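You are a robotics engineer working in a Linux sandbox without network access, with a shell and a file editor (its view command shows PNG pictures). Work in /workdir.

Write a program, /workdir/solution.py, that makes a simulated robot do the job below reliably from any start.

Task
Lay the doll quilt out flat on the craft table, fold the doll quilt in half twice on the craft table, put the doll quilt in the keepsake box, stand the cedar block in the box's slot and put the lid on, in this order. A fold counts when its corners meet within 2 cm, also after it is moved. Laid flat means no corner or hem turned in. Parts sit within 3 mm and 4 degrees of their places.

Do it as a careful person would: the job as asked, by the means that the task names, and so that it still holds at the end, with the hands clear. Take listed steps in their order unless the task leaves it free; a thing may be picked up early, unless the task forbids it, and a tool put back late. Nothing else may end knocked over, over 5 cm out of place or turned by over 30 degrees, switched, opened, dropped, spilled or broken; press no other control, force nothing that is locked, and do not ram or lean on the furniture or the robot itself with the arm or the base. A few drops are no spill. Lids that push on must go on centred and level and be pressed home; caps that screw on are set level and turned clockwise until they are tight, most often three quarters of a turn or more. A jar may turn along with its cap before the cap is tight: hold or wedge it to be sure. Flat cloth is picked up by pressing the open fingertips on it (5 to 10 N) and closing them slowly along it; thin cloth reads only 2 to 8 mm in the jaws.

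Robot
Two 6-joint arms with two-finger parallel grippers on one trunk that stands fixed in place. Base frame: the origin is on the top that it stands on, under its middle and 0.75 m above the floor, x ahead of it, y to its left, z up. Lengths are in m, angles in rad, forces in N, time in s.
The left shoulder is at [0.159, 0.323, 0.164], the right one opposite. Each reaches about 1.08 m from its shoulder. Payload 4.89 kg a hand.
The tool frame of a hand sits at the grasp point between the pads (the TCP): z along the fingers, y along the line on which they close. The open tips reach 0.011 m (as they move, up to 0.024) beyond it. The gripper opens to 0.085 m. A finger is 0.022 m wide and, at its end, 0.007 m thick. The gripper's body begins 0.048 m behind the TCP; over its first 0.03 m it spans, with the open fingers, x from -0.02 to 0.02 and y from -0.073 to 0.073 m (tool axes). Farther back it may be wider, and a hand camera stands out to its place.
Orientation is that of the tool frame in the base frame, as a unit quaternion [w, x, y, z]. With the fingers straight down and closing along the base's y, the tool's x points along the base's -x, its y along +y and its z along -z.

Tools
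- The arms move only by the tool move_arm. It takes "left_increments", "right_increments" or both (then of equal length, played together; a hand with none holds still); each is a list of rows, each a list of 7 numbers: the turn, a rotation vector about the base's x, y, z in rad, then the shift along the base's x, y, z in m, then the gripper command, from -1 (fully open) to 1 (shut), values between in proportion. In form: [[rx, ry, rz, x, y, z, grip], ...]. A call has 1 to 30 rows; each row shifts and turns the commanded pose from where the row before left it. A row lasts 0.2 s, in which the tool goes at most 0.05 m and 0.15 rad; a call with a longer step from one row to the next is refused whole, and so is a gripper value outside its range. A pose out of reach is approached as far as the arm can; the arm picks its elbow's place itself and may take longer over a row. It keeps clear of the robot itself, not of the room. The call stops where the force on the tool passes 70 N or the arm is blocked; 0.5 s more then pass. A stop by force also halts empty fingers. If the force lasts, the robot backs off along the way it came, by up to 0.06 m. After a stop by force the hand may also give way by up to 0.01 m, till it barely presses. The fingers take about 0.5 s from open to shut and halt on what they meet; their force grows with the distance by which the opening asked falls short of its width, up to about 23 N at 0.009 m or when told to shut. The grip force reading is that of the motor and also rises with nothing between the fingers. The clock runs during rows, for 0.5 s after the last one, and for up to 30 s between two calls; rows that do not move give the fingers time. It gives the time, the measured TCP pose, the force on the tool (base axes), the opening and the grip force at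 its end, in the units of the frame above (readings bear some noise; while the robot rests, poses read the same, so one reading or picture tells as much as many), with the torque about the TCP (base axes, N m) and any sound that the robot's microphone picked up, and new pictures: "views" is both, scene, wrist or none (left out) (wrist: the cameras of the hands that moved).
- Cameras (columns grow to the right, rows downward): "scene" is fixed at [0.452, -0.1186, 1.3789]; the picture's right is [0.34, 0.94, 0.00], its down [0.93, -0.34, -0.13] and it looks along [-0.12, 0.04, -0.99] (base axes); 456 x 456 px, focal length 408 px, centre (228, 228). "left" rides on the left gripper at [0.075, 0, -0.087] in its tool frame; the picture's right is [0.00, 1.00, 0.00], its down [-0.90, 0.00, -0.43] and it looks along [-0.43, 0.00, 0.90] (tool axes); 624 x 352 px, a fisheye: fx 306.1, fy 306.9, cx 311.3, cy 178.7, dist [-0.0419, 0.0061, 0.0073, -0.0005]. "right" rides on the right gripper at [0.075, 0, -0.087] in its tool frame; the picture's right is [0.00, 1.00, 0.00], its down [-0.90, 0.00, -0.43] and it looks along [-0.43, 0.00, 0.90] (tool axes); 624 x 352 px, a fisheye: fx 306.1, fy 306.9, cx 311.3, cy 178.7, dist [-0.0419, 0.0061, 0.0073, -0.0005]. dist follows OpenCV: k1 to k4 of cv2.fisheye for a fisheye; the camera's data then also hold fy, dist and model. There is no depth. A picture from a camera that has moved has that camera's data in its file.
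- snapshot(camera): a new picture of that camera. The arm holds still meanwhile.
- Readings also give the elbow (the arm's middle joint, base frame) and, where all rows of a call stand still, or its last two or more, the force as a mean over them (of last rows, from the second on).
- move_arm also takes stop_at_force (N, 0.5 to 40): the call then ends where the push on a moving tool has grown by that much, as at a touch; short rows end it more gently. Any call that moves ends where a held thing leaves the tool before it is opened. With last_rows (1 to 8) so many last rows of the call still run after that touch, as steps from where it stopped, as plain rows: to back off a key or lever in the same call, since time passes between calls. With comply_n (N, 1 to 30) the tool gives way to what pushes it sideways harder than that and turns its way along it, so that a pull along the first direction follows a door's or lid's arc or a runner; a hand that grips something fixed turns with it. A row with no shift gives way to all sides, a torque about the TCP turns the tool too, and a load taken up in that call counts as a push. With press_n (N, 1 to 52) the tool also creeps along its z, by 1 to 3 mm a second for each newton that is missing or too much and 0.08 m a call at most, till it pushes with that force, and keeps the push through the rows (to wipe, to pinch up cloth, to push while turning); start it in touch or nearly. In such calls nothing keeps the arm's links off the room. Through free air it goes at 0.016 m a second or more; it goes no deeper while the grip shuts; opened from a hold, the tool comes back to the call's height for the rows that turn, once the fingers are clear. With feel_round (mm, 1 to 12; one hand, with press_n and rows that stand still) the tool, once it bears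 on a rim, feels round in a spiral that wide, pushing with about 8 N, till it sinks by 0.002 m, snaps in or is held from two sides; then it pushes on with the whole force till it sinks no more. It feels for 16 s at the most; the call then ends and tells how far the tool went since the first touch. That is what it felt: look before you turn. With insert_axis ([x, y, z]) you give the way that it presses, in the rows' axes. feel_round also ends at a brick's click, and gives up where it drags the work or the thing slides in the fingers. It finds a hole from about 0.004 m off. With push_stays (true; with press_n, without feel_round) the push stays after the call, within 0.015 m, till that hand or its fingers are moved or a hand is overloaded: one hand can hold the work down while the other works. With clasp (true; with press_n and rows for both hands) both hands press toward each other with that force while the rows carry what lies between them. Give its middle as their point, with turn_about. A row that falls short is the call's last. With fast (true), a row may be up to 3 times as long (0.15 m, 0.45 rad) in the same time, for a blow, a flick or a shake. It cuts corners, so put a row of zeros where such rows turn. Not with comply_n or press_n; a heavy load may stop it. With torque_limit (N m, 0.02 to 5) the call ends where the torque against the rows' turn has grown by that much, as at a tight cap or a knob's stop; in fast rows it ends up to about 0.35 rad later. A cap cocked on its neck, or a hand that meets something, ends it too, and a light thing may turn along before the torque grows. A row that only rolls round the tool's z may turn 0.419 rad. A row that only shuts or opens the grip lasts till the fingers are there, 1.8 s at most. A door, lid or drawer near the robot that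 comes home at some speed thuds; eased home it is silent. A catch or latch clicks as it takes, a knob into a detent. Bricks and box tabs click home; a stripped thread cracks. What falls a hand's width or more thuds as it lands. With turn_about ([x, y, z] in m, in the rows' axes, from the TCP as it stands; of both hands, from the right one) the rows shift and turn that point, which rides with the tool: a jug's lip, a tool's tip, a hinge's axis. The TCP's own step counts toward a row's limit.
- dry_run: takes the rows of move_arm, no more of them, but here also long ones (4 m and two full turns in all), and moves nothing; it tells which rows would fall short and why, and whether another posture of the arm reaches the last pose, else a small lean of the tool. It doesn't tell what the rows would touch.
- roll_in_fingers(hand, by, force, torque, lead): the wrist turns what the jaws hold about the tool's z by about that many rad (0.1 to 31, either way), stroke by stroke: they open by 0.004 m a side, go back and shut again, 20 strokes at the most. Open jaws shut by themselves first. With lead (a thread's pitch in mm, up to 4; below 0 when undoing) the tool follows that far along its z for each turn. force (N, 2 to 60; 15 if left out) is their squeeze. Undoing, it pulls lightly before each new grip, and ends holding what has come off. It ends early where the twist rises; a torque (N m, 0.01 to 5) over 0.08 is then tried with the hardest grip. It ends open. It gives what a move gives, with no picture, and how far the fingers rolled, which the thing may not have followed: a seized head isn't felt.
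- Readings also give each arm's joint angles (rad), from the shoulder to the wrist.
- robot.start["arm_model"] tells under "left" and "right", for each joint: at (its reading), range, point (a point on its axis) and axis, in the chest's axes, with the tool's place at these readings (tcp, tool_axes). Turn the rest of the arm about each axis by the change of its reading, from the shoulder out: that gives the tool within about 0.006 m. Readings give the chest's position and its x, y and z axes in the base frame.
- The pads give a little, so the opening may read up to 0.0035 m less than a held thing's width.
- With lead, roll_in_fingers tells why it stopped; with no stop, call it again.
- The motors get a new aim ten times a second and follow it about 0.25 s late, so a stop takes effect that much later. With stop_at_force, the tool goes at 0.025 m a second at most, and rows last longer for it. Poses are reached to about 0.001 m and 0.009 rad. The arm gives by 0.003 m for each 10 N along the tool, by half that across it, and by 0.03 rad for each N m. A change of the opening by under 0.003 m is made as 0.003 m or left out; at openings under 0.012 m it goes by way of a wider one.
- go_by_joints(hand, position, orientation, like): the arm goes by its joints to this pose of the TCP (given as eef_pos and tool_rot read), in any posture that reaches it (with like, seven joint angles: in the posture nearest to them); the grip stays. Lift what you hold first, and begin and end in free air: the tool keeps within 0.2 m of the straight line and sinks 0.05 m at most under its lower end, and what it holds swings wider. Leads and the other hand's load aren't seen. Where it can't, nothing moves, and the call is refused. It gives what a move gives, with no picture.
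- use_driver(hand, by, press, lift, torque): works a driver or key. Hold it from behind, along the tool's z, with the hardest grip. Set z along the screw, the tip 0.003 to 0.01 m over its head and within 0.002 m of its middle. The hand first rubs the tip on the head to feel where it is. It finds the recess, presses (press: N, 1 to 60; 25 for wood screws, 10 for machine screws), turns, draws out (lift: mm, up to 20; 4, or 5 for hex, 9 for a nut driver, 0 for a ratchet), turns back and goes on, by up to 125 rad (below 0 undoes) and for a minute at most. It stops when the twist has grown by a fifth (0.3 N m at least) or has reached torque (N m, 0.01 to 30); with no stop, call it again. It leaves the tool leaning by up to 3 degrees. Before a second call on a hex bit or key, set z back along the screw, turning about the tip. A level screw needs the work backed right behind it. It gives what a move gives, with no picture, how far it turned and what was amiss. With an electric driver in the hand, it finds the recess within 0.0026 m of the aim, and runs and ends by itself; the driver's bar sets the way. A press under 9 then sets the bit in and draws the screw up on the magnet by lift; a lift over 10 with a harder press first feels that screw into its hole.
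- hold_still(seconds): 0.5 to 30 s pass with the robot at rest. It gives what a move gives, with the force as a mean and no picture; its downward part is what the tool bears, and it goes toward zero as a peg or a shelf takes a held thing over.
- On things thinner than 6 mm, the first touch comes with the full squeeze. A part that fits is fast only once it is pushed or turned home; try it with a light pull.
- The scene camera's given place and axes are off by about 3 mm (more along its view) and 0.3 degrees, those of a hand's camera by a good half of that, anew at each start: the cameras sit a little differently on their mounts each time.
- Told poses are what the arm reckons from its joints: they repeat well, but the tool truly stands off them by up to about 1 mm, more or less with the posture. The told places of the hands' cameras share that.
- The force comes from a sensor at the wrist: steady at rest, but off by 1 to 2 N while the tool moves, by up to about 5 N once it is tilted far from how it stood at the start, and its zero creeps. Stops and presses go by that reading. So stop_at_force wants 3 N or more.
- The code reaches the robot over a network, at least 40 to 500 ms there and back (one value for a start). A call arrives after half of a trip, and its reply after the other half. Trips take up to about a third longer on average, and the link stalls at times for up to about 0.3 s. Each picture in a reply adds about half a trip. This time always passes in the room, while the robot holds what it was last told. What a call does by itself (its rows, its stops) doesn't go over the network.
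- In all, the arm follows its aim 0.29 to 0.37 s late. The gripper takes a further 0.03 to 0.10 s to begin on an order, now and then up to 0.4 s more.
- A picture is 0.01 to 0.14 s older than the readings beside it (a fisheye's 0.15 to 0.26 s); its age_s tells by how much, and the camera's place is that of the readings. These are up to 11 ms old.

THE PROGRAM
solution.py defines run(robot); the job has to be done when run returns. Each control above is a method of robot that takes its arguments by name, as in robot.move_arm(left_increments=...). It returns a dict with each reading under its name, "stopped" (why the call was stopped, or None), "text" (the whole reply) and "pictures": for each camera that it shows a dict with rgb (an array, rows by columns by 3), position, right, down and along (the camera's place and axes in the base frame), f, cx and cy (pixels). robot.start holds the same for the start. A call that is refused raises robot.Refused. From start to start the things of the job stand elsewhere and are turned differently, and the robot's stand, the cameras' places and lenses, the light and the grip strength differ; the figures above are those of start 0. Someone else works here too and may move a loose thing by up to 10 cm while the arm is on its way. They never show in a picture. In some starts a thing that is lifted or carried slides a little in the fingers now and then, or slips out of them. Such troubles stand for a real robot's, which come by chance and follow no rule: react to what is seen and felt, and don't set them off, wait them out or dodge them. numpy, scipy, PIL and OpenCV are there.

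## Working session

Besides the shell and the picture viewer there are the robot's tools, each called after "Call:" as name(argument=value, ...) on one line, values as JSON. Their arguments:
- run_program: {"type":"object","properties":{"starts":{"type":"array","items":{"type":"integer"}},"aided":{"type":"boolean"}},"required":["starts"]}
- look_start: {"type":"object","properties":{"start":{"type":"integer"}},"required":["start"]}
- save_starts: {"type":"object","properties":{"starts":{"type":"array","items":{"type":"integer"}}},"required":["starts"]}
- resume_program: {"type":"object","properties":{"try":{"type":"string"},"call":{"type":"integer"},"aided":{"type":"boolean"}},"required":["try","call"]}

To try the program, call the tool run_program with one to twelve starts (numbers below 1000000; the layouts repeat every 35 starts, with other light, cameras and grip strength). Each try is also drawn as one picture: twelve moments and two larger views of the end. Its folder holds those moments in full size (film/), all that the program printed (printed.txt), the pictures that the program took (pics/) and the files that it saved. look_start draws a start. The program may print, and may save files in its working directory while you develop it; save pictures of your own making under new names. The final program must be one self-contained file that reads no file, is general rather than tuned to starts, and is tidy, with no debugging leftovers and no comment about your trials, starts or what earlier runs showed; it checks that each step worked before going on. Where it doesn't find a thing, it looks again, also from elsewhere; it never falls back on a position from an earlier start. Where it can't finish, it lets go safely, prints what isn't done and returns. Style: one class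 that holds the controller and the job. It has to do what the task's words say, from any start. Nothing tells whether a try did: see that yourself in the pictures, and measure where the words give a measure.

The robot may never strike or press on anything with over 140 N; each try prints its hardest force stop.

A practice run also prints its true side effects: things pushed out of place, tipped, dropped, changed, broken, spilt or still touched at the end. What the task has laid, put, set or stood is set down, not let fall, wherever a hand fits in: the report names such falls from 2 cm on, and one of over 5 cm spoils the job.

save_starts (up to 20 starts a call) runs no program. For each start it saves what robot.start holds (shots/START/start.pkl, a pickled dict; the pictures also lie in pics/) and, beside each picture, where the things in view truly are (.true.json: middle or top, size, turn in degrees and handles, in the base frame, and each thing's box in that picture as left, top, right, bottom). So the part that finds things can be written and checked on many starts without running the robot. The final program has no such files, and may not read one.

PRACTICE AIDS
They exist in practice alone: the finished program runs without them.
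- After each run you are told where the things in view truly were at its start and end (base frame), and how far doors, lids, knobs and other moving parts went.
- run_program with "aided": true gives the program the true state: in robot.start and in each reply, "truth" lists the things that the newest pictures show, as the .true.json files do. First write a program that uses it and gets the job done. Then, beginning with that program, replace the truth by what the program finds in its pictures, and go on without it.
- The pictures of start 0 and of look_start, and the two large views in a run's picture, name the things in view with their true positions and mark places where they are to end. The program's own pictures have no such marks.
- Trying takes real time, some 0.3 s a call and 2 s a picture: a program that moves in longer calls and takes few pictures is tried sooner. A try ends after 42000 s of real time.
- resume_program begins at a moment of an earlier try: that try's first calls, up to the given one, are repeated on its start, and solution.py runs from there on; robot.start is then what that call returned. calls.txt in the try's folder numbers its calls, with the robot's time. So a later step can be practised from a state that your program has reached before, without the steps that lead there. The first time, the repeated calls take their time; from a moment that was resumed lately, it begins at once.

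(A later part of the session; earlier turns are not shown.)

```bash
cd /workdir && wc -l src/*.py dev/*.py && cat src/10_head.py src/20_motion.py
```

```text
    80 src/10_head.py
   102 src/20_motion.py
    54 src/30_cameras.py
   193 src/40_find_rigid.py
   168 src/60_rigid_steps.py
    20 src/70_job.py
    59 dev/base.py
     2 dev/build.py
   109 dev/core.py
    11 dev/crop.py
    14 dev/data.py
   224 dev/exp.py
    34 dev/fold1.py
    34 dev/fold2.py
    16 dev/grid.py
    35 dev/harness.py
   622 dev/job.py
    23 dev/lay_box.py
    13 dev/mont.py
    14 dev/off.py
    10 dev/plan.py
    39 dev/plan2.py
    16 dev/show.py
    23 dev/t_block.py
    15 dev/t_block2.py
    22 dev/t_block3.py
    17 dev/t_rigid.py
    43 dev/transfer.py
    10 dev/zoom.py
  2022 total
"""Flatten the doll quilt, fold it twice, box it, stand the cedar block in the slot, put the lid on.

Lengths are in metres and angles in degrees, in the base frame. The pose of a hand is
[x, y, z, spin, lean_x, lean_y]: the fingers point down and close across the bearing `spin`,
and the hand's body then leans toward the vector `lean` by that vector's length.
The place of a thing is [x, y, yaw].
"""
import cv2
import numpy as np
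from scipy.optimize import least_squares
from scipy.sparse.csgraph import shortest_path
from scipy.spatial.transform import Rotation

HANDS = ("left", "right")
SIDE = {"left": 1, "right": -1}
ARM_BASE = np.array([0.06, 0.42])            # the left arm's; the right one's is mirrored
CAMERA_MOUNT = np.array([0.075, 0.0, -0.087])
OPEN = 0.085

QUILT = 0.375                                # side of the square quilt
BOX_HALF = np.array([0.133, 0.153])          # half sides of the box and of its lid
RIM_Z = 0.064
FLOOR_Z = 0.006
LID_Z = 0.014                                # top face of the lid while it lies on the table
LID_RISE = 0.056                             # from there to its seat on the box
KNOB = 0.031                                 # height of the knob
SLOT_OFFSET = 0.1215                         # from the box's middle, along its long side
SLOT_Z = 0.024
BLOCK = np.array([0.05, 0.018, 0.044])

# How the table is shared out while the quilt is worked on.
WORK = np.array([0.455, 0.05])
BOX_ASIDE = np.array([0.52, -0.315, 0.0])
LID_ASIDE = np.array([0.33, 0.55])
HANDOVER = np.array([0.46, 0.08])


def unit(angle):
    return np.stack([np.cos(np.radians(angle)), np.sin(np.radians(angle))], -1)


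def bearing(vector):
    return np.degrees(np.arctan2(vector[..., 1], vector[..., 0]))


def wrap(angle, period=360.0):
    return (angle + period / 2) % period - period / 2


def length(vector):
    return np.linalg.norm(vector, axis=-1)


def placed(place, points):
    """Points given in a thing's own axes, in the base frame."""
    return place[:2] + np.asarray(points) @ np.array([unit(place[2]), unit(place[2] + 90)])


def gap(place, points):
    """How far points lie outside the outline of the box or the lid at this place."""
    offset = np.asarray(points)[..., :2] - place[:2]
    return np.max(np.abs(placed(np.array([0, 0, -place[2]]), offset)) - BOX_HALF, -1)


def attitude(spin, lean_x=0.0, lean_y=0.0):
    """The tool's axes as the columns of a matrix."""
    lean = Rotation.from_rotvec([-lean_y, lean_x, 0.0], degrees=True)
    return (lean * Rotation.from_euler("ZY", [spin, 180], degrees=True)).as_matrix()


class Job:
    """The controller and the job. A step that fails its check raises RuntimeError."""

    def __init__(self, robot):
        self.robot = robot
        self.state = robot.hold_still(seconds=0.5)
        self.jaw = {hand: OPEN for hand in HANDS}
        self.tint = {}
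        self.box = np.array([0.48, -0.25])       # where to look first; yaws are added once they are seen
        self.lid = np.array([0.42, 0.4])
    # ------------------------------------------------------------------ motion

    def pose(self, hand):
        w, x, y, z = self.state[hand + "_tool_rot"]
        axes = Rotation.from_quat([x, y, z, w]).as_matrix()
        lean = unit(bearing(-axes[:2, 2])) * np.degrees(np.arccos(np.clip(-axes[2, 2], -1, 1)))
        spin = bearing((attitude(0, *lean).T @ axes)[:2, 0] * [1, -1])
        joints = np.degrees(self.state[hand + "_joint angles"])
        wound = SIDE[hand] * (joints[6] - joints[0])
        return np.array([*self.state[hand + "_eef_pos"], wound + wrap(spin - wound), *lean])

    def opening(self, hand):
        return self.state[hand + "_opening"]

    @staticmethod
    def heading(hand, point):
        """The spin at which the wrist is in the middle of its range over this point."""
        offset = np.asarray(point[:2]) - ARM_BASE * [1, SIDE[hand]]
        return bearing(offset) + SIDE[hand] * np.degrees(np.arcsin(0.133 / max(length(offset), 0.2)))

    def spin_for(self, hand, point, spin, period=360.0):
        middle = self.heading(hand, point)
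        return middle + np.clip(wrap(spin - middle, period), -165, 165)

    @staticmethod
    def overhang(width):
        """How far the fingertips reach beyond the tool point at this opening."""
        return np.sqrt(0.057 ** 2 - (width / 2 - 0.006) ** 2) - 0.033

    def tip_at(self, point, z, spin, lean=(0, 0), width=0.0, finger=None):
        """The pose with the fingertips, or the one on the side `finger`, at this point."""
        axes = attitude(spin, *lean)
        position = np.array([*point, z]) - axes[:, 2] * self.overhang(width)
        if finger is not None:
            position -= np.sign(axes[:2, 1] @ finger) * axes[:, 1] * width / 2
        return np.array([*position, spin, *lean])

    @staticmethod
    def row(start, end, width):
        turn = Rotation.from_matrix(attitude(*end[3:]) @ attitude(*start[3:]).T).as_rotvec()
        grip = float(np.clip(1 - 2 * width / OPEN, -1, 1))
        return [*turn.tolist(), *(end - start)[:3].tolist(), grip]

    def play(self, steps, **options):
        """Runs, for each hand, a list of (pose, opening) that begins where the hand is aimed.

        Tells whether all rows ran.
        """
        rows = {hand: [self.row(a[0], *b) for a, b in zip(s, s[1:])] for hand, s in steps.items()}
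        for hand, s in steps.items():
            self.jaw[hand] = s[-1][1]
        for first in range(0, len(next(iter(rows.values()))), 30):
            part = {hand + "_increments": r[first:first + 30] for hand, r in rows.items()}
            self.state = self.robot.move_arm(**part, **options)
            if self.state["stopped"]:
                return False
        return True

    def try_move(self, paths, speed=0.2, jaw=None, wait=0, **options):
        """Takes the hands in step through their poses and tells whether they got there."""
        paths = {hand: np.vstack([self.pose(hand), path]) for hand, path in paths.items()}
        legs = np.abs(np.diff(list(paths.values()), axis=1))
        turn = legs[..., 3] + length(legs[..., 4:])
        counts = np.ceil(np.maximum(length(legs[..., :3]) / (0.2 * speed), turn / 8).max(0) + 1e-6)
        steps = {}
        for hand, path in paths.items():
            poses = [path[0]]
            for start, end, count in zip(path, path[1:], counts):
                poses += list(np.linspace(start, end, int(count) + 1)[1:])
            width = self.jaw[hand] if jaw is None else jaw
            steps[hand] = [(pose, width) for pose in poses + poses[-1:] * wait]
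        return self.play(steps, **options) and all(
            length(self.pose(hand)[:3] - path[-1, :3]) < 0.012 for hand, path in paths.items())

    def move(self, paths, **options):
        if not self.try_move(paths, **options):
            raise RuntimeError(self.state["stopped"] or "a hand did not reach its pose")

    def shifted(self, hand, x=0.0, y=0.0, z=0.0):
        return self.pose(hand) + [x, y, z, 0, 0, 0]

    def travel(self, goals, height=0.16, **options):
        """Goes up, over and down to the goals."""
        paths = {}
        for hand, goal in goals.items():
            start, goal = self.pose(hand), np.asarray(goal, float)
            paths[hand] = [np.maximum(pose, [-1, -1, height, -999, -99, -99]) for pose in (start, goal)] + [goal]
        self.move(paths, **options)

    def park(self, *hands):
        self.travel({hand: [0.45, 0.56 * SIDE[hand], 0.3, 0, 0, 0] for hand in hands}, height=0.2)

    def grip(self, hands, width, rows=4):
        self.play({hand: [(self.pose(hand), width)] * (rows + 1) for hand in hands})

    def touch(self, hand, depth, force=4.0):
        """Lowers the hand till it meets something, and tells whether it did."""
        self.try_move({hand: self.shifted(hand, z=-depth)}, stop_at_force=force)
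        return bool(self.state["stopped"])

    def wrench(self, hand):
        return np.array([self.state[hand + "_wrist_force"], self.state[hand + "_torque"]])
```

```bash
cd /workdir && cat src/30_cameras.py src/40_find_rigid.py
```

```text
    # ------------------------------------------------------------------ cameras

    @staticmethod
    def project(picture, points):
        offset = points - picture["position"]
        x, y, z = (offset @ picture[axis] for axis in ("right", "down", "along"))
        radius = np.hypot(x, y) + 1e-12
        angle = np.minimum(np.arctan2(radius, z), 1.5)
        scale = angle * np.polyval([*picture["dist"][::-1], 1], angle ** 2) / radius
        return np.stack([picture["cx"] + picture["f"] * x * scale,
                         picture["cy"] + picture["fy"] * y * scale], -1) - 0.5

    def sample(self, picture, points, z):
        """(redness, blueness, brightness) against the table's at points of a level plane; 0 if unseen."""
        points = np.concatenate([points, np.full(points.shape[:-1] + (1,), z)], -1)
        pixels = self.project(picture, points).astype(np.float32).reshape(len(points), -1, 2)
        return cv2.remap(picture["colour"], pixels, None, cv2.INTER_LINEAR).reshape(points.shape)

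    @staticmethod
    def grid(centre, half, step):
        offsets = [np.arange(-h, h + step / 2, step) for h in np.broadcast_to(half, 2)]
        return np.asarray(centre[:2]) + np.stack(np.meshgrid(*offsets, indexing="ij"), -1)

    def develop(self, hand, picture):
        """Adds to a picture its colours as log ratios, with the camera's tint of the table taken off."""
        for key in ("position", "right", "down", "along"):
            picture[key] = np.asarray(picture[key], float)
        log = np.log(cv2.GaussianBlur(picture["rgb"].astype(np.float32), (0, 0), 0.6) + 8)
        red, green, blue = np.moveaxis(log, -1, 0)
        picture["colour"] = np.dstack([red - green, blue - green, green])
        if hand not in self.tint:
            seen = self.sample(picture, self.grid((0.38, 0.08), (0.28, 0.52), 0.005), 0).reshape(-1, 3)
            glare = seen[:, 0] + seen[:, 2] > np.log(254)
            seen = seen[(seen[:, 0] < 0.27) & (seen[:, 1] < 0) & (seen[:, 2] > 4.2) & ~glare]
            self.tint[hand] = np.median(seen, 0)
        picture["colour"] -= self.tint[hand]
        return picture

    def snap(self, hand):
        self.state = self.robot.hold_still(seconds=0.5)
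        return self.develop(hand, dict(self.robot.snapshot(camera=hand)["pictures"][hand]))

    def look(self, hand, spot, height, spin=None):
        """A picture from straight above the spot, which then lies clear of the open fingers."""
        spin = self.spin_for(hand, spot, self.heading(hand, spot) + 90 * SIDE[hand] if spin is None else spin)
        lean = 13 * unit(spin)
        position = np.array([*spot[:2], height]) - attitude(spin, *lean) @ CAMERA_MOUNT
        self.travel({hand: [*position, spin, *lean]}, height=min(0.2, position[2]), jaw=OPEN)
        return self.snap(hand)

    @staticmethod
    def wood(colour):
        red, blue = colour[..., 0], colour[..., 1]
        return np.clip(np.minimum(red + blue, 3 * red) / 0.2, 0, 1)
    # ------------------------------------------------------------------ finding box, lid and block

    def match_outline(self, picture, z, spot):
        """The rough place of the box's or the lid's outline near the spot, or None."""
        points = self.grid(spot, 0.44, 0.005)
        wood = self.wood(self.sample(picture, points, z)) * (points[..., 0] > 0.12)
        offsets = self.grid((0, 0), 0.23, 0.005)
        best, score = None, 0.4
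        for yaw in range(0, 180, 5):
            beyond = gap(np.array([0, 0, yaw]), offsets)
            inner, outer = (beyond < 0) & (beyond > -0.03), (beyond > 0) & (beyond < 0.02)
            match = cv2.filter2D(wood, -1, inner / inner.sum() - outer / outer.sum(),
                                 borderType=cv2.BORDER_CONSTANT)
            match[length(points - spot[:2]) > 0.25] = 0
            if match.max() > score:
                best, score = np.array([*points.reshape(-1, 2)[match.argmax()], yaw]), match.max()
        return best

    def fit_outline(self, picture, z, place):
        """Fits the outline's four edges; gives the place and the share of the edges that agree."""
        normals = np.repeat([(1, 0), (-1, 0), (0, 1), (0, -1)], 20, 0)
        tangents = normals[:, ::-1] * [-1, 1]
        edge = (normals + tangents * np.tile(np.linspace(-0.9, 0.9, 20), 4)[:, None]) * BOX_HALF
        model = np.column_stack([normals, (tangents * -edge).sum(1), np.ones(len(edge))])
        for reach in (0.02, 0.008):
            across = np.arange(-reach, reach, 0.0005)
            points = (edge[:, None, None] + normals[:, None, None] * across[:, None, None]
                      + tangents[:, None, None] * np.linspace(-0.005, 0.005, 7)[:, None])
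            colour = self.sample(picture, placed(place, points), z).mean(2)
            profile = np.clip(colour[..., 0] + colour[..., 1], -0.05, 0.35)
            slope = cv2.GaussianBlur(-np.gradient(profile, axis=1), (13, 1), 2.5)
            found = across[slope.argmax(1)]
            fit = least_squares(lambda p: model @ p - found, np.zeros(4), loss="cauchy", f_scale=0.001)
            place = np.array([*placed(place, fit.x[:2]), place[2] + np.degrees(fit.x[2])])
        self.dev_grow = fit.x[3]
        return place, np.mean((np.abs(fit.fun) < 0.002) & (slope.max(1) > 0.005)) * (abs(fit.x[3]) < 0.006)

    def has_knob(self, picture, z, place):
        ring = unit(np.arange(0, 360, 15))[None]
        knob, beside, around = (self.sample(picture, place[:2] + ring * radius, z + KNOB)[0]
                                for radius in (0.009, 0.026, 0.07))
        return (np.median(beside, 0) - np.median(knob, 0))[:2].sum() > 0.1 and np.mean(self.wood(around) > 0.3) > 0.7

    def toward_slot(self, picture, box):
        """The empty box's place, with the yaw chosen so that the slot lies on its +y side."""
        points = self.grid((0, SLOT_OFFSET), (0.036, 0.007), 0.001)

        def crossings(place):
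            shade = np.median(self.sample(picture, placed(place, points), SLOT_Z)[..., 2], 1)
            return np.sum((shade[2:] - shade[:-2]) ** 2)

        return max(box, box + [0, 0, 180], key=crossings)

    def find(self, hand, spot, lid, z, exact=False):
        """The place of the lid or the box whose outline lies at height z, looked for about the spot.

        An exact place is the mean of two views half a turn apart, in which the errors of the
        camera's mounting cancel.
        """
        for step in ((0, 0), (0.06, -0.12), (0.06, 0.12), (0, 0)):
            aim, spin = np.asarray(spot[:2]) + step, None
            for _ in range(3):
                picture = self.look(hand, aim, z + 0.4, spin)
                place = self.match_outline(picture, z, aim)
                if place is None:
                    break
                place, share = self.fit_outline(picture, z, place)
                if share > 0.6 and length(place[:2] - aim) < 0.07 and self.has_knob(picture, z, place) == lid:
                    if len(spot) > 2:
                        place[2] = spot[2] + wrap(place[2] - spot[2], 180)
                    elif not lid:
                        place = self.toward_slot(picture, place)
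                    if not exact:
                        return place
                    views = [self.fit_outline(self.look(hand, place, z + 0.36, place[2] + turn), z, place)
                             for turn in (0, 180)]
                    if min(share for _, share in views) > 0.6:
                        return np.mean([place for place, _ in views], 0)
                aim, spin = place[:2], self.spin_for(hand, place, place[2], 180)
        raise RuntimeError("the %s was not found" % ("lid" if lid else "box"))

    def find_box(self, exact=False):
        self.box = self.find("right", self.box, False, RIM_Z, exact)

    def find_lid(self, exact=False):
        self.lid = self.find("left", self.lid, True, LID_Z, exact)

    def find_knob(self, hand, spot):
        """The top of the lid's knob, which also tells where a lid is that does not lie flat."""
        pictures = [self.look(hand, spot[:2] + 0.07 * unit(turn), 0.38) for turn in (0, 120, 240)]
        points, levels = self.grid(spot, 0.22, 0.002), np.arange(0.04, 0.115, 0.004)
        radius = length(self.grid((0, 0), 0.04, 0.002))
        knob, around = radius < 0.013, (radius > 0.018) & (radius < 0.04)
        match = np.array([np.min([cv2.filter2D(self.sample(picture, points, z)[..., :2].sum(-1), -1,
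                                               around / around.sum() - knob / knob.sum())
                                  for picture in pictures], 0) for z in levels])
        if match.max() < 0.1:
            raise RuntimeError("the lid's knob was not found")
        level, row, column = np.unravel_index(match.argmax(), match.shape)
        return np.array([*points[row, column], levels[level]])

    def block_pixels(self, picture, spot, within):
        """The pixels of the cedar-coloured patch of the block's size nearest to the spot, or None."""
        scale = length(picture["position"] - [*spot[:2], 0.03]) / picture["f"]
        red, blue, bright = np.moveaxis(picture["colour"], -1, 0)
        glare = np.clip((picture["rgb"][..., 0] - 235.0) / 15, 0, 1)
        cedar = (np.minimum(red - 0.04, red + blue / 2) > 0.11 - 0.11 * glare) & (blue < 0.08)
        # Against the box or the lid, the block shows only by being lighter than the wood around it.
        wood = np.zeros(red.shape, np.float32)
        for place, z in ((self.lid, 0), (self.lid, LID_Z), (self.box, 0), (self.box, RIM_Z)):
            points = placed(place, self.grid((0, 0), BOX_HALF + 0.003, 0.002)).reshape(-1, 2)
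            pixels = self.project(picture, np.insert(points, 2, z, 1)).astype(np.int32)
            cv2.polylines(wood, pixels[:, None, None].repeat(2, 1), False, 1, 5)
        wood *= (red > -0.02) & (blue < 0.08)
        glow = np.maximum(red + 0.6 * bright - 0.3 * blue, -0.2)
        usual = cv2.GaussianBlur(np.dstack([glow * wood, wood]), (0, 0), 0.035 / scale)
        cedar &= (wood == 0) | (glow > usual[..., 0] / (usual[..., 1] + 1e-6) + 0.13)
        count, labels, stats, middles = cv2.connectedComponentsWithStats(cv2.erode(np.uint8(cedar), np.ones((4, 4))))
        area = stats[:, cv2.CC_STAT_AREA] * scale ** 2
        off = length(middles - self.project(picture, np.array([*spot[:2], 0.03]))) * scale
        fitting = [i for i in range(1, count) if 0.0002 < area[i] < 0.005 and off[i] < within]
        if not fitting:
            return None
        # The patch is grown through glare and shade up to the next edge.
        away = cv2.distanceTransform(np.uint8(labels != min(fitting, key=off.__getitem__)), cv2.DIST_L2, 3)
        unsure = (away < 4) | (away * scale < 0.035) & ((glare > 0.3) & (red + blue > -0.12) | (wood > 0))
        seeds = np.where(away == 0, 1, np.where(unsure, 0, 2)).astype(np.int32)
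        return np.argwhere(cv2.watershed(np.ascontiguousarray(picture["rgb"]), seeds) == 1)[:, ::-1]

    def fit_block(self, views, spot):
        """The block's middle and axes (length, thickness, height) that match its outline in all views."""
        corners = BLOCK / 2 * np.array([(i, j, k) for i in (-1, 1) for j in (-1, 1) for k in (-1, 1)])
        directions = unit(np.arange(0, 360, 15)).T
        extents = [(pixels @ directions).max(0) for _, pixels in views]
        ground = 0.014 if max(gap(self.box, spot) < 0, gap(self.lid, spot) < 0) else 0.002

        def middle(p):
            return np.array([*p[:2] * 0.1, ground + np.abs(Rotation.from_rotvec(p[2:5]).as_matrix()[2]) @ BLOCK / 2])

        def misfit(p):
            points = middle(p) + Rotation.from_rotvec(p[2:5]).apply(corners)
            return np.concatenate([((self.project(picture, points) + p[6:]) @ directions).max(0) + p[5] - extent
                                   for (picture, _), extent in zip(views, extents)])

        guesses = [Rotation.from_euler("ZXY", [yaw, *tip], degrees=True).as_rotvec()
                   for yaw in range(0, 180, 45) for tip in ((0, 0), (90, 0), (0, 90))]
        fit = min((least_squares(misfit, [*spot * 10, *guess, 0, 0, 0], loss="soft_l1", max_nfev=40)
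                   for guess in guesses), key=lambda fit: fit.cost)
        fit = least_squares(misfit, fit.x, loss="cauchy", max_nfev=40)
        self.dev_fit = np.median(np.abs(fit.fun)), *fit.x[5:]
        if np.median(np.abs(fit.fun)) > 2 or abs(fit.x[5]) > 6:
            return None
        return middle(fit.x), Rotation.from_rotvec(fit.x[2:5]).as_matrix()

    def measure_block(self, hand, spot):
        """The block's middle and axes from views round the spot, or None."""
        views = []
        for turn in (-135, -45, 45, 135):
            self.travel({hand: [*spot, 0.19, self.heading(hand, spot) + turn, 0, 0]}, jaw=OPEN)
            picture = self.snap(hand)
            pixels = self.block_pixels(picture, spot, 0.04)
            if pixels is not None:
                views.append((picture, pixels))
        return self.fit_block(views, spot) if len(views) > 1 else None

    def find_block(self):
        """The hand that reaches the block, and the block's middle and axes."""
        for hand, place in (("left", (0.6, 0.38)), ("right", HANDOVER), ("right", self.box[:2]),
                            ("left", (0.5, 0.25)), ("right", (0.3, -0.15))):
            picture = self.look(hand, place, 0.42)
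            pixels = self.block_pixels(picture, place, 0.25)
            if pixels is not None:
                points = self.grid(place, 0.35, 0.003).reshape(-1, 2)
                off = length(self.project(picture, np.insert(points, 2, 0.025, 1)) - pixels.mean(0))
                spot = points[off.argmin()]
                nearer = "left" if spot[1] > HANDOVER[1] + 0.05 else "right"
                if nearer != hand:
                    self.park(hand)
                hand = nearer
                block = self.measure_block(hand, spot)
                if block is not None:
                    return hand, block
            self.park(hand)
        raise RuntimeError("the cedar block was not found")

    def block_is_slotted(self):
        """Whether a light face of the block's size hides the slot, which is dark when empty."""
        self.find_box()
        picture = self.look("right", placed(self.box, (0, SLOT_OFFSET)), 0.3)
        top, *beside = (np.median(self.sample(picture, placed(self.box, self.grid(
            (x, SLOT_OFFSET), (0.018, 0.004), 0.002)), FLOOR_Z + BLOCK[2]) @ [1, 0, 1]) for x in (0, -0.055, 0.055))
        self.robot.note("slotted", top - np.mean(beside), top, np.array(beside))
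        return top > np.mean(beside) + 0.13
```

```bash
cd /workdir && cat src/60_rigid_steps.py src/70_job.py dev/harness.py dev/build.py dev/off.py; cat solution.py; cat runs/070_start25/log.txt
```

```text
    # ------------------------------------------------------------------ box, lid and block

    def slide_box(self, goal):
        """Takes the box by a long wall and slides it to the goal."""
        for _ in range(5):
            self.find_box()
            turn = wrap(goal[2] - self.box[2], 180)
            if length(goal[:2] - self.box[:2]) < 0.015 and abs(turn) < 5:
                return
            outward = self.box[2] + (180 if abs(wrap(self.box[2] + turn / 2)) > 90 else 0)
            spin = self.spin_for("right", self.box, outward + 90 + turn / 2, 180) - turn / 2
            path = [[*(self.box[:2] + (goal[:2] - self.box[:2]) * min(1, 2 * t)
                       + unit(outward + turn * t) * (BOX_HALF[0] - 0.004)), RIM_Z - 0.004, spin + turn * t, 0, 0]
                    for t in np.linspace(0, 1, 9)]
            self.travel({"right": np.add(path[0], [0, 0, 0.04, 0, 0, 0])}, jaw=0.035)
            if not self.touch("right", 0.04, force=8):
                self.grip(["right"], 0)
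                if 0.004 < self.opening("right") < 0.014:
                    self.try_move({"right": path[1:]}, speed=0.06)
                    self.box = np.array([*goal[:2], self.box[2] + turn])
                self.grip(["right"], 0.035)
            self.move({"right": self.shifted("right", z=0.08)})
        raise RuntimeError("the box could not be slid to its place")

    def set_down(self, hand, depth, width):
        """Lowers what the hand holds till it is borne, lets go and draws back."""
        if not self.touch(hand, depth):
            raise RuntimeError("nothing bore what was being set down")
        self.release(hand, width)

    def release(self, hand, width):
        self.grip([hand], width)
        self.move({hand: self.shifted(hand, *attitude(*self.pose(hand)[3:])[:, 2] * -0.07)}, speed=0.1)

    def take_block(self, hand, middle, axes):
        """Grips the block, and gives the lean at which it then stands upright."""
        axes = axes * np.copysign(1, axes[2])
        top = axes[2].argmax()
        across = 1 if top == 0 else 0
        spin = self.spin_for(hand, middle, bearing(axes[:, across]) + 90, 180)
        lean = unit(bearing(axes[:, top])) * np.degrees(np.arccos(min(axes[2, top], 1)))
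        lean *= length(lean) > 9 and gap(self.box, middle) > 0
        if top != 2:
            middle, lean = middle - 0.003 * axes[:, top], lean - 20 * unit(spin)
        pose = self.tip_at(middle[:2], middle[2], spin, lean, BLOCK[across])
        above = pose - [*attitude(*pose[3:])[:, 2] * 0.035, 0, 0, 0]
        self.travel({hand: above}, height=0.13, jaw=BLOCK[across] + 0.018)
        self.try_move({hand: pose}, stop_at_force=5)
        if self.pose(hand)[2] > pose[2] + 0.008:
            raise RuntimeError("the fingers met something over the block")
        self.grip([hand], 0)
        if abs(self.opening(hand) - BLOCK[across]) > 0.004:
            raise RuntimeError("the cedar block is not in the fingers")
        return 0 if top == 2 else 70

    def stand_block(self, hand, lean, height):
        """Stands the held block upright where both hands reach it."""
        width = self.opening(hand)
        goal = self.tip_at(HANDOVER, BLOCK[2] / 2 + 0.014, 0, (lean, 0), width)
        self.travel({hand: goal}, height=height, speed=0.12)
        self.set_down(hand, 0.03, width + 0.02)

    def put_block(self):
        """Stands the cedar block in the box's slot."""
        if self.block_is_slotted():
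            return
        self.park("right")
        hand, block = self.find_block()
        self.robot.note('block', block[0], block[1][2], np.round(self.dev_fit, 1), self.robot.truth['cedar block'])
        if hand == "left" or abs(block[1][2, 2]) < 0.98 or gap(self.box, block[0]) < 0.05:
            self.stand_block(hand, self.take_block(hand, *block), 0.095 if hand == "left" else 0.125)
            self.park(hand)
            block = self.measure_block("right", HANDOVER)
            if block is None or abs(block[1][2, 2]) < 0.98:
                raise RuntimeError("the cedar block does not stand where it was set down")
        self.find_box(exact=True)
        self.take_block("right", *block)
        z = self.pose("right")[2] + FLOOR_Z
        slot = placed(self.box, (0, SLOT_OFFSET))
        spin = self.spin_for("right", slot, self.box[2] + 90, 180)
        self.travel({"right": [*slot, z + 0.065, spin, 0, 0]}, height=z + 0.075, speed=0.1, wait=2)
        self.touch("right", 0.07)
        self.robot.note('touch', self.pose("right")[2] - z)
        if 0.008 < self.pose("right")[2] - z < 0.03:
            self.play({"right": [(self.pose("right"), 0)] * 3}, press_n=8, feel_round=5)
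            self.robot.note('felt', self.pose("right")[2] - z)
        if self.pose("right")[2] - z > 0.008 or not self.state["stopped"]:
            self.stand_block("right", 0, 0.125)
            raise RuntimeError("the cedar block did not go into the slot")
        self.release("right", BLOCK[0] + 0.012)
        if not self.block_is_slotted():
            raise RuntimeError("the cedar block is not in the slot")

    def take_knob(self, hand, top, spin):
        """Takes the lid by its knob, whose top is at this point."""
        self.travel({hand: [*top[:2], top[2] + 0.035, spin, 0, 0]}, jaw=0.05)
        self.touch(hand, 0.039, force=8)
        if self.pose(hand)[2] > top[2] + 0.013:
            raise RuntimeError("the fingers met something over the lid")
        self.grip([hand], 0)
        if not 0.02 < self.opening(hand) < 0.04:
            raise RuntimeError("the lid's knob is not in the fingers")

    def carry_lid(self, hand, goal, height):
        try:
            self.travel({hand: goal}, height=height, speed=0.1, wait=2)
        finally:
            self.lid = self.pose(hand)[:2]

    def lay_lid(self, hand, point, turn, height):
        """Carries the held lid to this point of the table, turning it on the way, and lays it down."""
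        self.carry_lid(hand, [*point[:2], LID_Z + KNOB + 0.02, self.pose(hand)[3] + turn, 0, 0], height)
        self.set_down(hand, 0.035, 0.05)
        self.park(hand)

    def free_lid(self):
        """Lays a lid that has come to rest against the box, or askew on it, flat on the table."""
        hand = "left" if self.lid[1] > 0.1 else "right"
        top = self.find_knob(hand, self.lid)
        self.take_knob(hand, top, self.spin_for(hand, top, bearing(self.box[:2] - top[:2]) + 90, 180))
        self.lay_lid(hand, (0.36, max(0.28, self.box[1] + 0.42)), 0, 0.17)

    def seat_lid(self, z, spin):
        """Dips one corner of the held lid into the box, pushes it against both walls and levels it.

        Tells whether the tool came down to height z.
        """
        first, second = (np.array([*unit(spin + turn), 0, 0, 0, 0]) for turn in (45, 135))
        over = np.array([*self.box[:2], z + 0.022, spin, *2 * unit(spin + 90)])
        self.carry_lid("left", over - 0.003 * (first + second), z + 0.03)
        self.touch("left", 0.02)
        pose = self.pose("left")
        self.robot.note('touch', pose[2] - z)
        self.try_move({"left": [pose + 0.009 * first, pose + 0.009 * (first + second)]}, speed=0.008, wait=2)
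        self.robot.note('pushed', self.wrench("left")[0])
        pose = self.pose("left") - 0.002 * (first + second)
        self.try_move({"left": [*pose[:2], z - 0.001, spin, 0, 0]}, speed=0.008, wait=2)
        self.robot.note('level', self.pose("left")[2] - z, self.wrench("left")[0])
        self.try_move({"left": self.shifted("left", z=0.002)}, wait=2)
        return self.pose("left")[2] < z + 0.003

    def put_lid(self):
        """Sets the lid on the box."""
        try:
            self.find_lid(exact=True)
        except RuntimeError:
            self.park("left")
            self.free_lid()
            self.find_lid(exact=True)
        self.park("left")
        self.find_box(exact=True)
        self.park("right")
        rest, turn = self.lid, wrap(self.box[2] - self.lid[2], 180)
        middle = self.heading("left", (self.lid + self.box) / 2) - turn / 2
        spin = middle + wrap(self.lid[2] + 45 - middle, 90)
        self.take_knob("left", [*self.lid[:2], LID_Z + KNOB], spin)
        z = self.pose("left")[2] + LID_RISE
        if not self.seat_lid(z, spin + turn):
            self.lay_lid("left", rest, -turn, z + 0.025)
            raise RuntimeError("the lid did not go onto the box")
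        self.release("left", 0.05)
        self.grip(["left"], 0)
        self.touch("left", 0.06, force=8)
        height = self.pose("left")[2] - self.overhang(0)
        self.robot.note("knob", height)
        self.move({"left": self.shifted("left", z=0.03)})
        if abs(height - (LID_Z + LID_RISE + KNOB)) > 0.002:
            raise RuntimeError("the lid is not home on the box")
    # ------------------------------------------------------------------ the job

    def let_go(self):
        """Sets down whatever the hands hold and draws them back."""
        for hand in HANDS:
            if self.jaw[hand] == 0 and self.opening(hand) > 0.012:
                self.touch(hand, self.pose(hand)[2])
        for hand in HANDS:
            self.grip([hand], min(OPEN, self.opening(hand) + 0.02))
        self.try_move({hand: self.shifted(hand, z=max(0, 0.15 - self.pose(hand)[2])) for hand in HANDS}, speed=0.1)
        self.park(*HANDS)

    def persist(self, step, tries):
        for _ in range(tries):
            try:
                return step()
            except RuntimeError as error:
                print("Trying again:", error)
                self.let_go()
        raise RuntimeError("too many tries")
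import sys,pickle,time;sys.path.insert(0,'/workdir/dev')
from job import *
import job
np.set_printoptions(precision=3,suppress=True,linewidth=200)
def variant():
    f='/workdir/dev/counter';n=int(open(f).read());open(f,'w').write(str(n+1));return n
class Spy:
    def __init__(s,r): s.r=r;s.start=r.start;s.Refused=r.Refused;s.truth={};s.n=0;s.tag='';s.log=open('log.txt','w')
    def note(s,*a): print(*a,file=s.log,flush=True)
    def __getattr__(s,name):
        def f(**k):
            o=getattr(s.r,name)(**k)
            for t in o.get('truth') or []:
                if 'centre' in t: s.truth[t['name']]=t
            if name=='snapshot':
                s.n+=1;pickle.dump(o,open(f'p{s.n:02d}_{s.tag}.pkl','wb'))
            for l in o['text'].split('\n'):
                if 'reach' in l or 'sound' in l or 'heard' in l: s.note('   !',s.n,s.tag,l[:160])
            if o.get('stopped') and 'as was asked' not in o['stopped']: s.note('   stopped',s.n,s.tag,o['stopped'][:120])
            return o
        return f
def err(J,name,place,period=180):
    t=J.robot.truth.get(name)
    return t and np.round([*(place[:2]-t['centre'][:2])*1000,wrap(place[2]-t['yaw'],period)],1)
def st(J,h): return f"{h[0]} {J.pose(h)} f{J.state[h+'_wrist_force']} t{J.state[h+'_torque']} w{J.opening(h)}"

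def guarded(f):
    import traceback
    def run(robot):
        try: f(robot)
        except Exception as e: print('EXC',repr(e)[:150],[f'{x.name}:{x.lineno}' for x in traceback.extract_tb(e.__traceback__)][-5:])
    return run
def clear_quilt(J):
    c=J.robot.truth['doll quilt']['centre'];J.travel({'right':[c[0],c[1],0.07,90,0,0]},jaw=OPEN);J.touch('right',0.045,6);J.grip(['right'],0)
    J.try_move({'right':[[c[0],c[1],0.12,90,0,0],[0.25,-0.05,0.12,90,0,0],[0.2,-0.1,0.06,90,0,0]]});J.grip(['right'],OPEN);J.park('right')
import glob
open('/workdir/dev/job.py','w').write('\n'.join(open(f).read() for f in sorted(glob.glob('/workdir/src/*.py'))))
import sys,glob,pickle,os
sys.path.insert(0,'/workdir/dev')
from harness import *
from mont import mont
def offline():
    J=Job.__new__(Job);J.tint={};return J
def load(run,J=None):
    J=J or offline();out={}
    for f in sorted(glob.glob(f'/workdir/runs/{run}/p*.pkl')):
        o=pickle.load(open(f,'rb'));c,p=next(iter(o['pictures'].items()))
        if c=='scene': continue
        p=J.develop(c,dict(p));p['truth']={t['name']:t for t in o.get('truth') or [] if 'centre' in t};p['tag']=os.path.basename(f)[:-4];p['cam']=c
        out[int(os.path.basename(f)[1:].split('_')[0])]=p
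    return J,out
import sys;sys.path.insert(0,'/workdir/dev')
from harness import *
@guarded
def run(robot):
    R=Spy(robot);J=Job(R)
    J.park(*HANDS);J.persist(J.put_lid,3)
    print(open('log.txt').read().replace('\n',';')[:500])
touch 0.012300000000000005
pushed [ 2.2 -0.1 -3.5]
level 0.005099999999999993 [-4.3  2.5  9.4]
touch 0.014399999999999996
pushed [ 1.8  0.5 -3.5]
level 0.006199999999999997 [-5.2  4.4 13.1]
touch 0.01419999999999999
pushed [ 2.2  0.5 -3.8]
level 0.006999999999999992 [-4.3  4.8 13.7]
```

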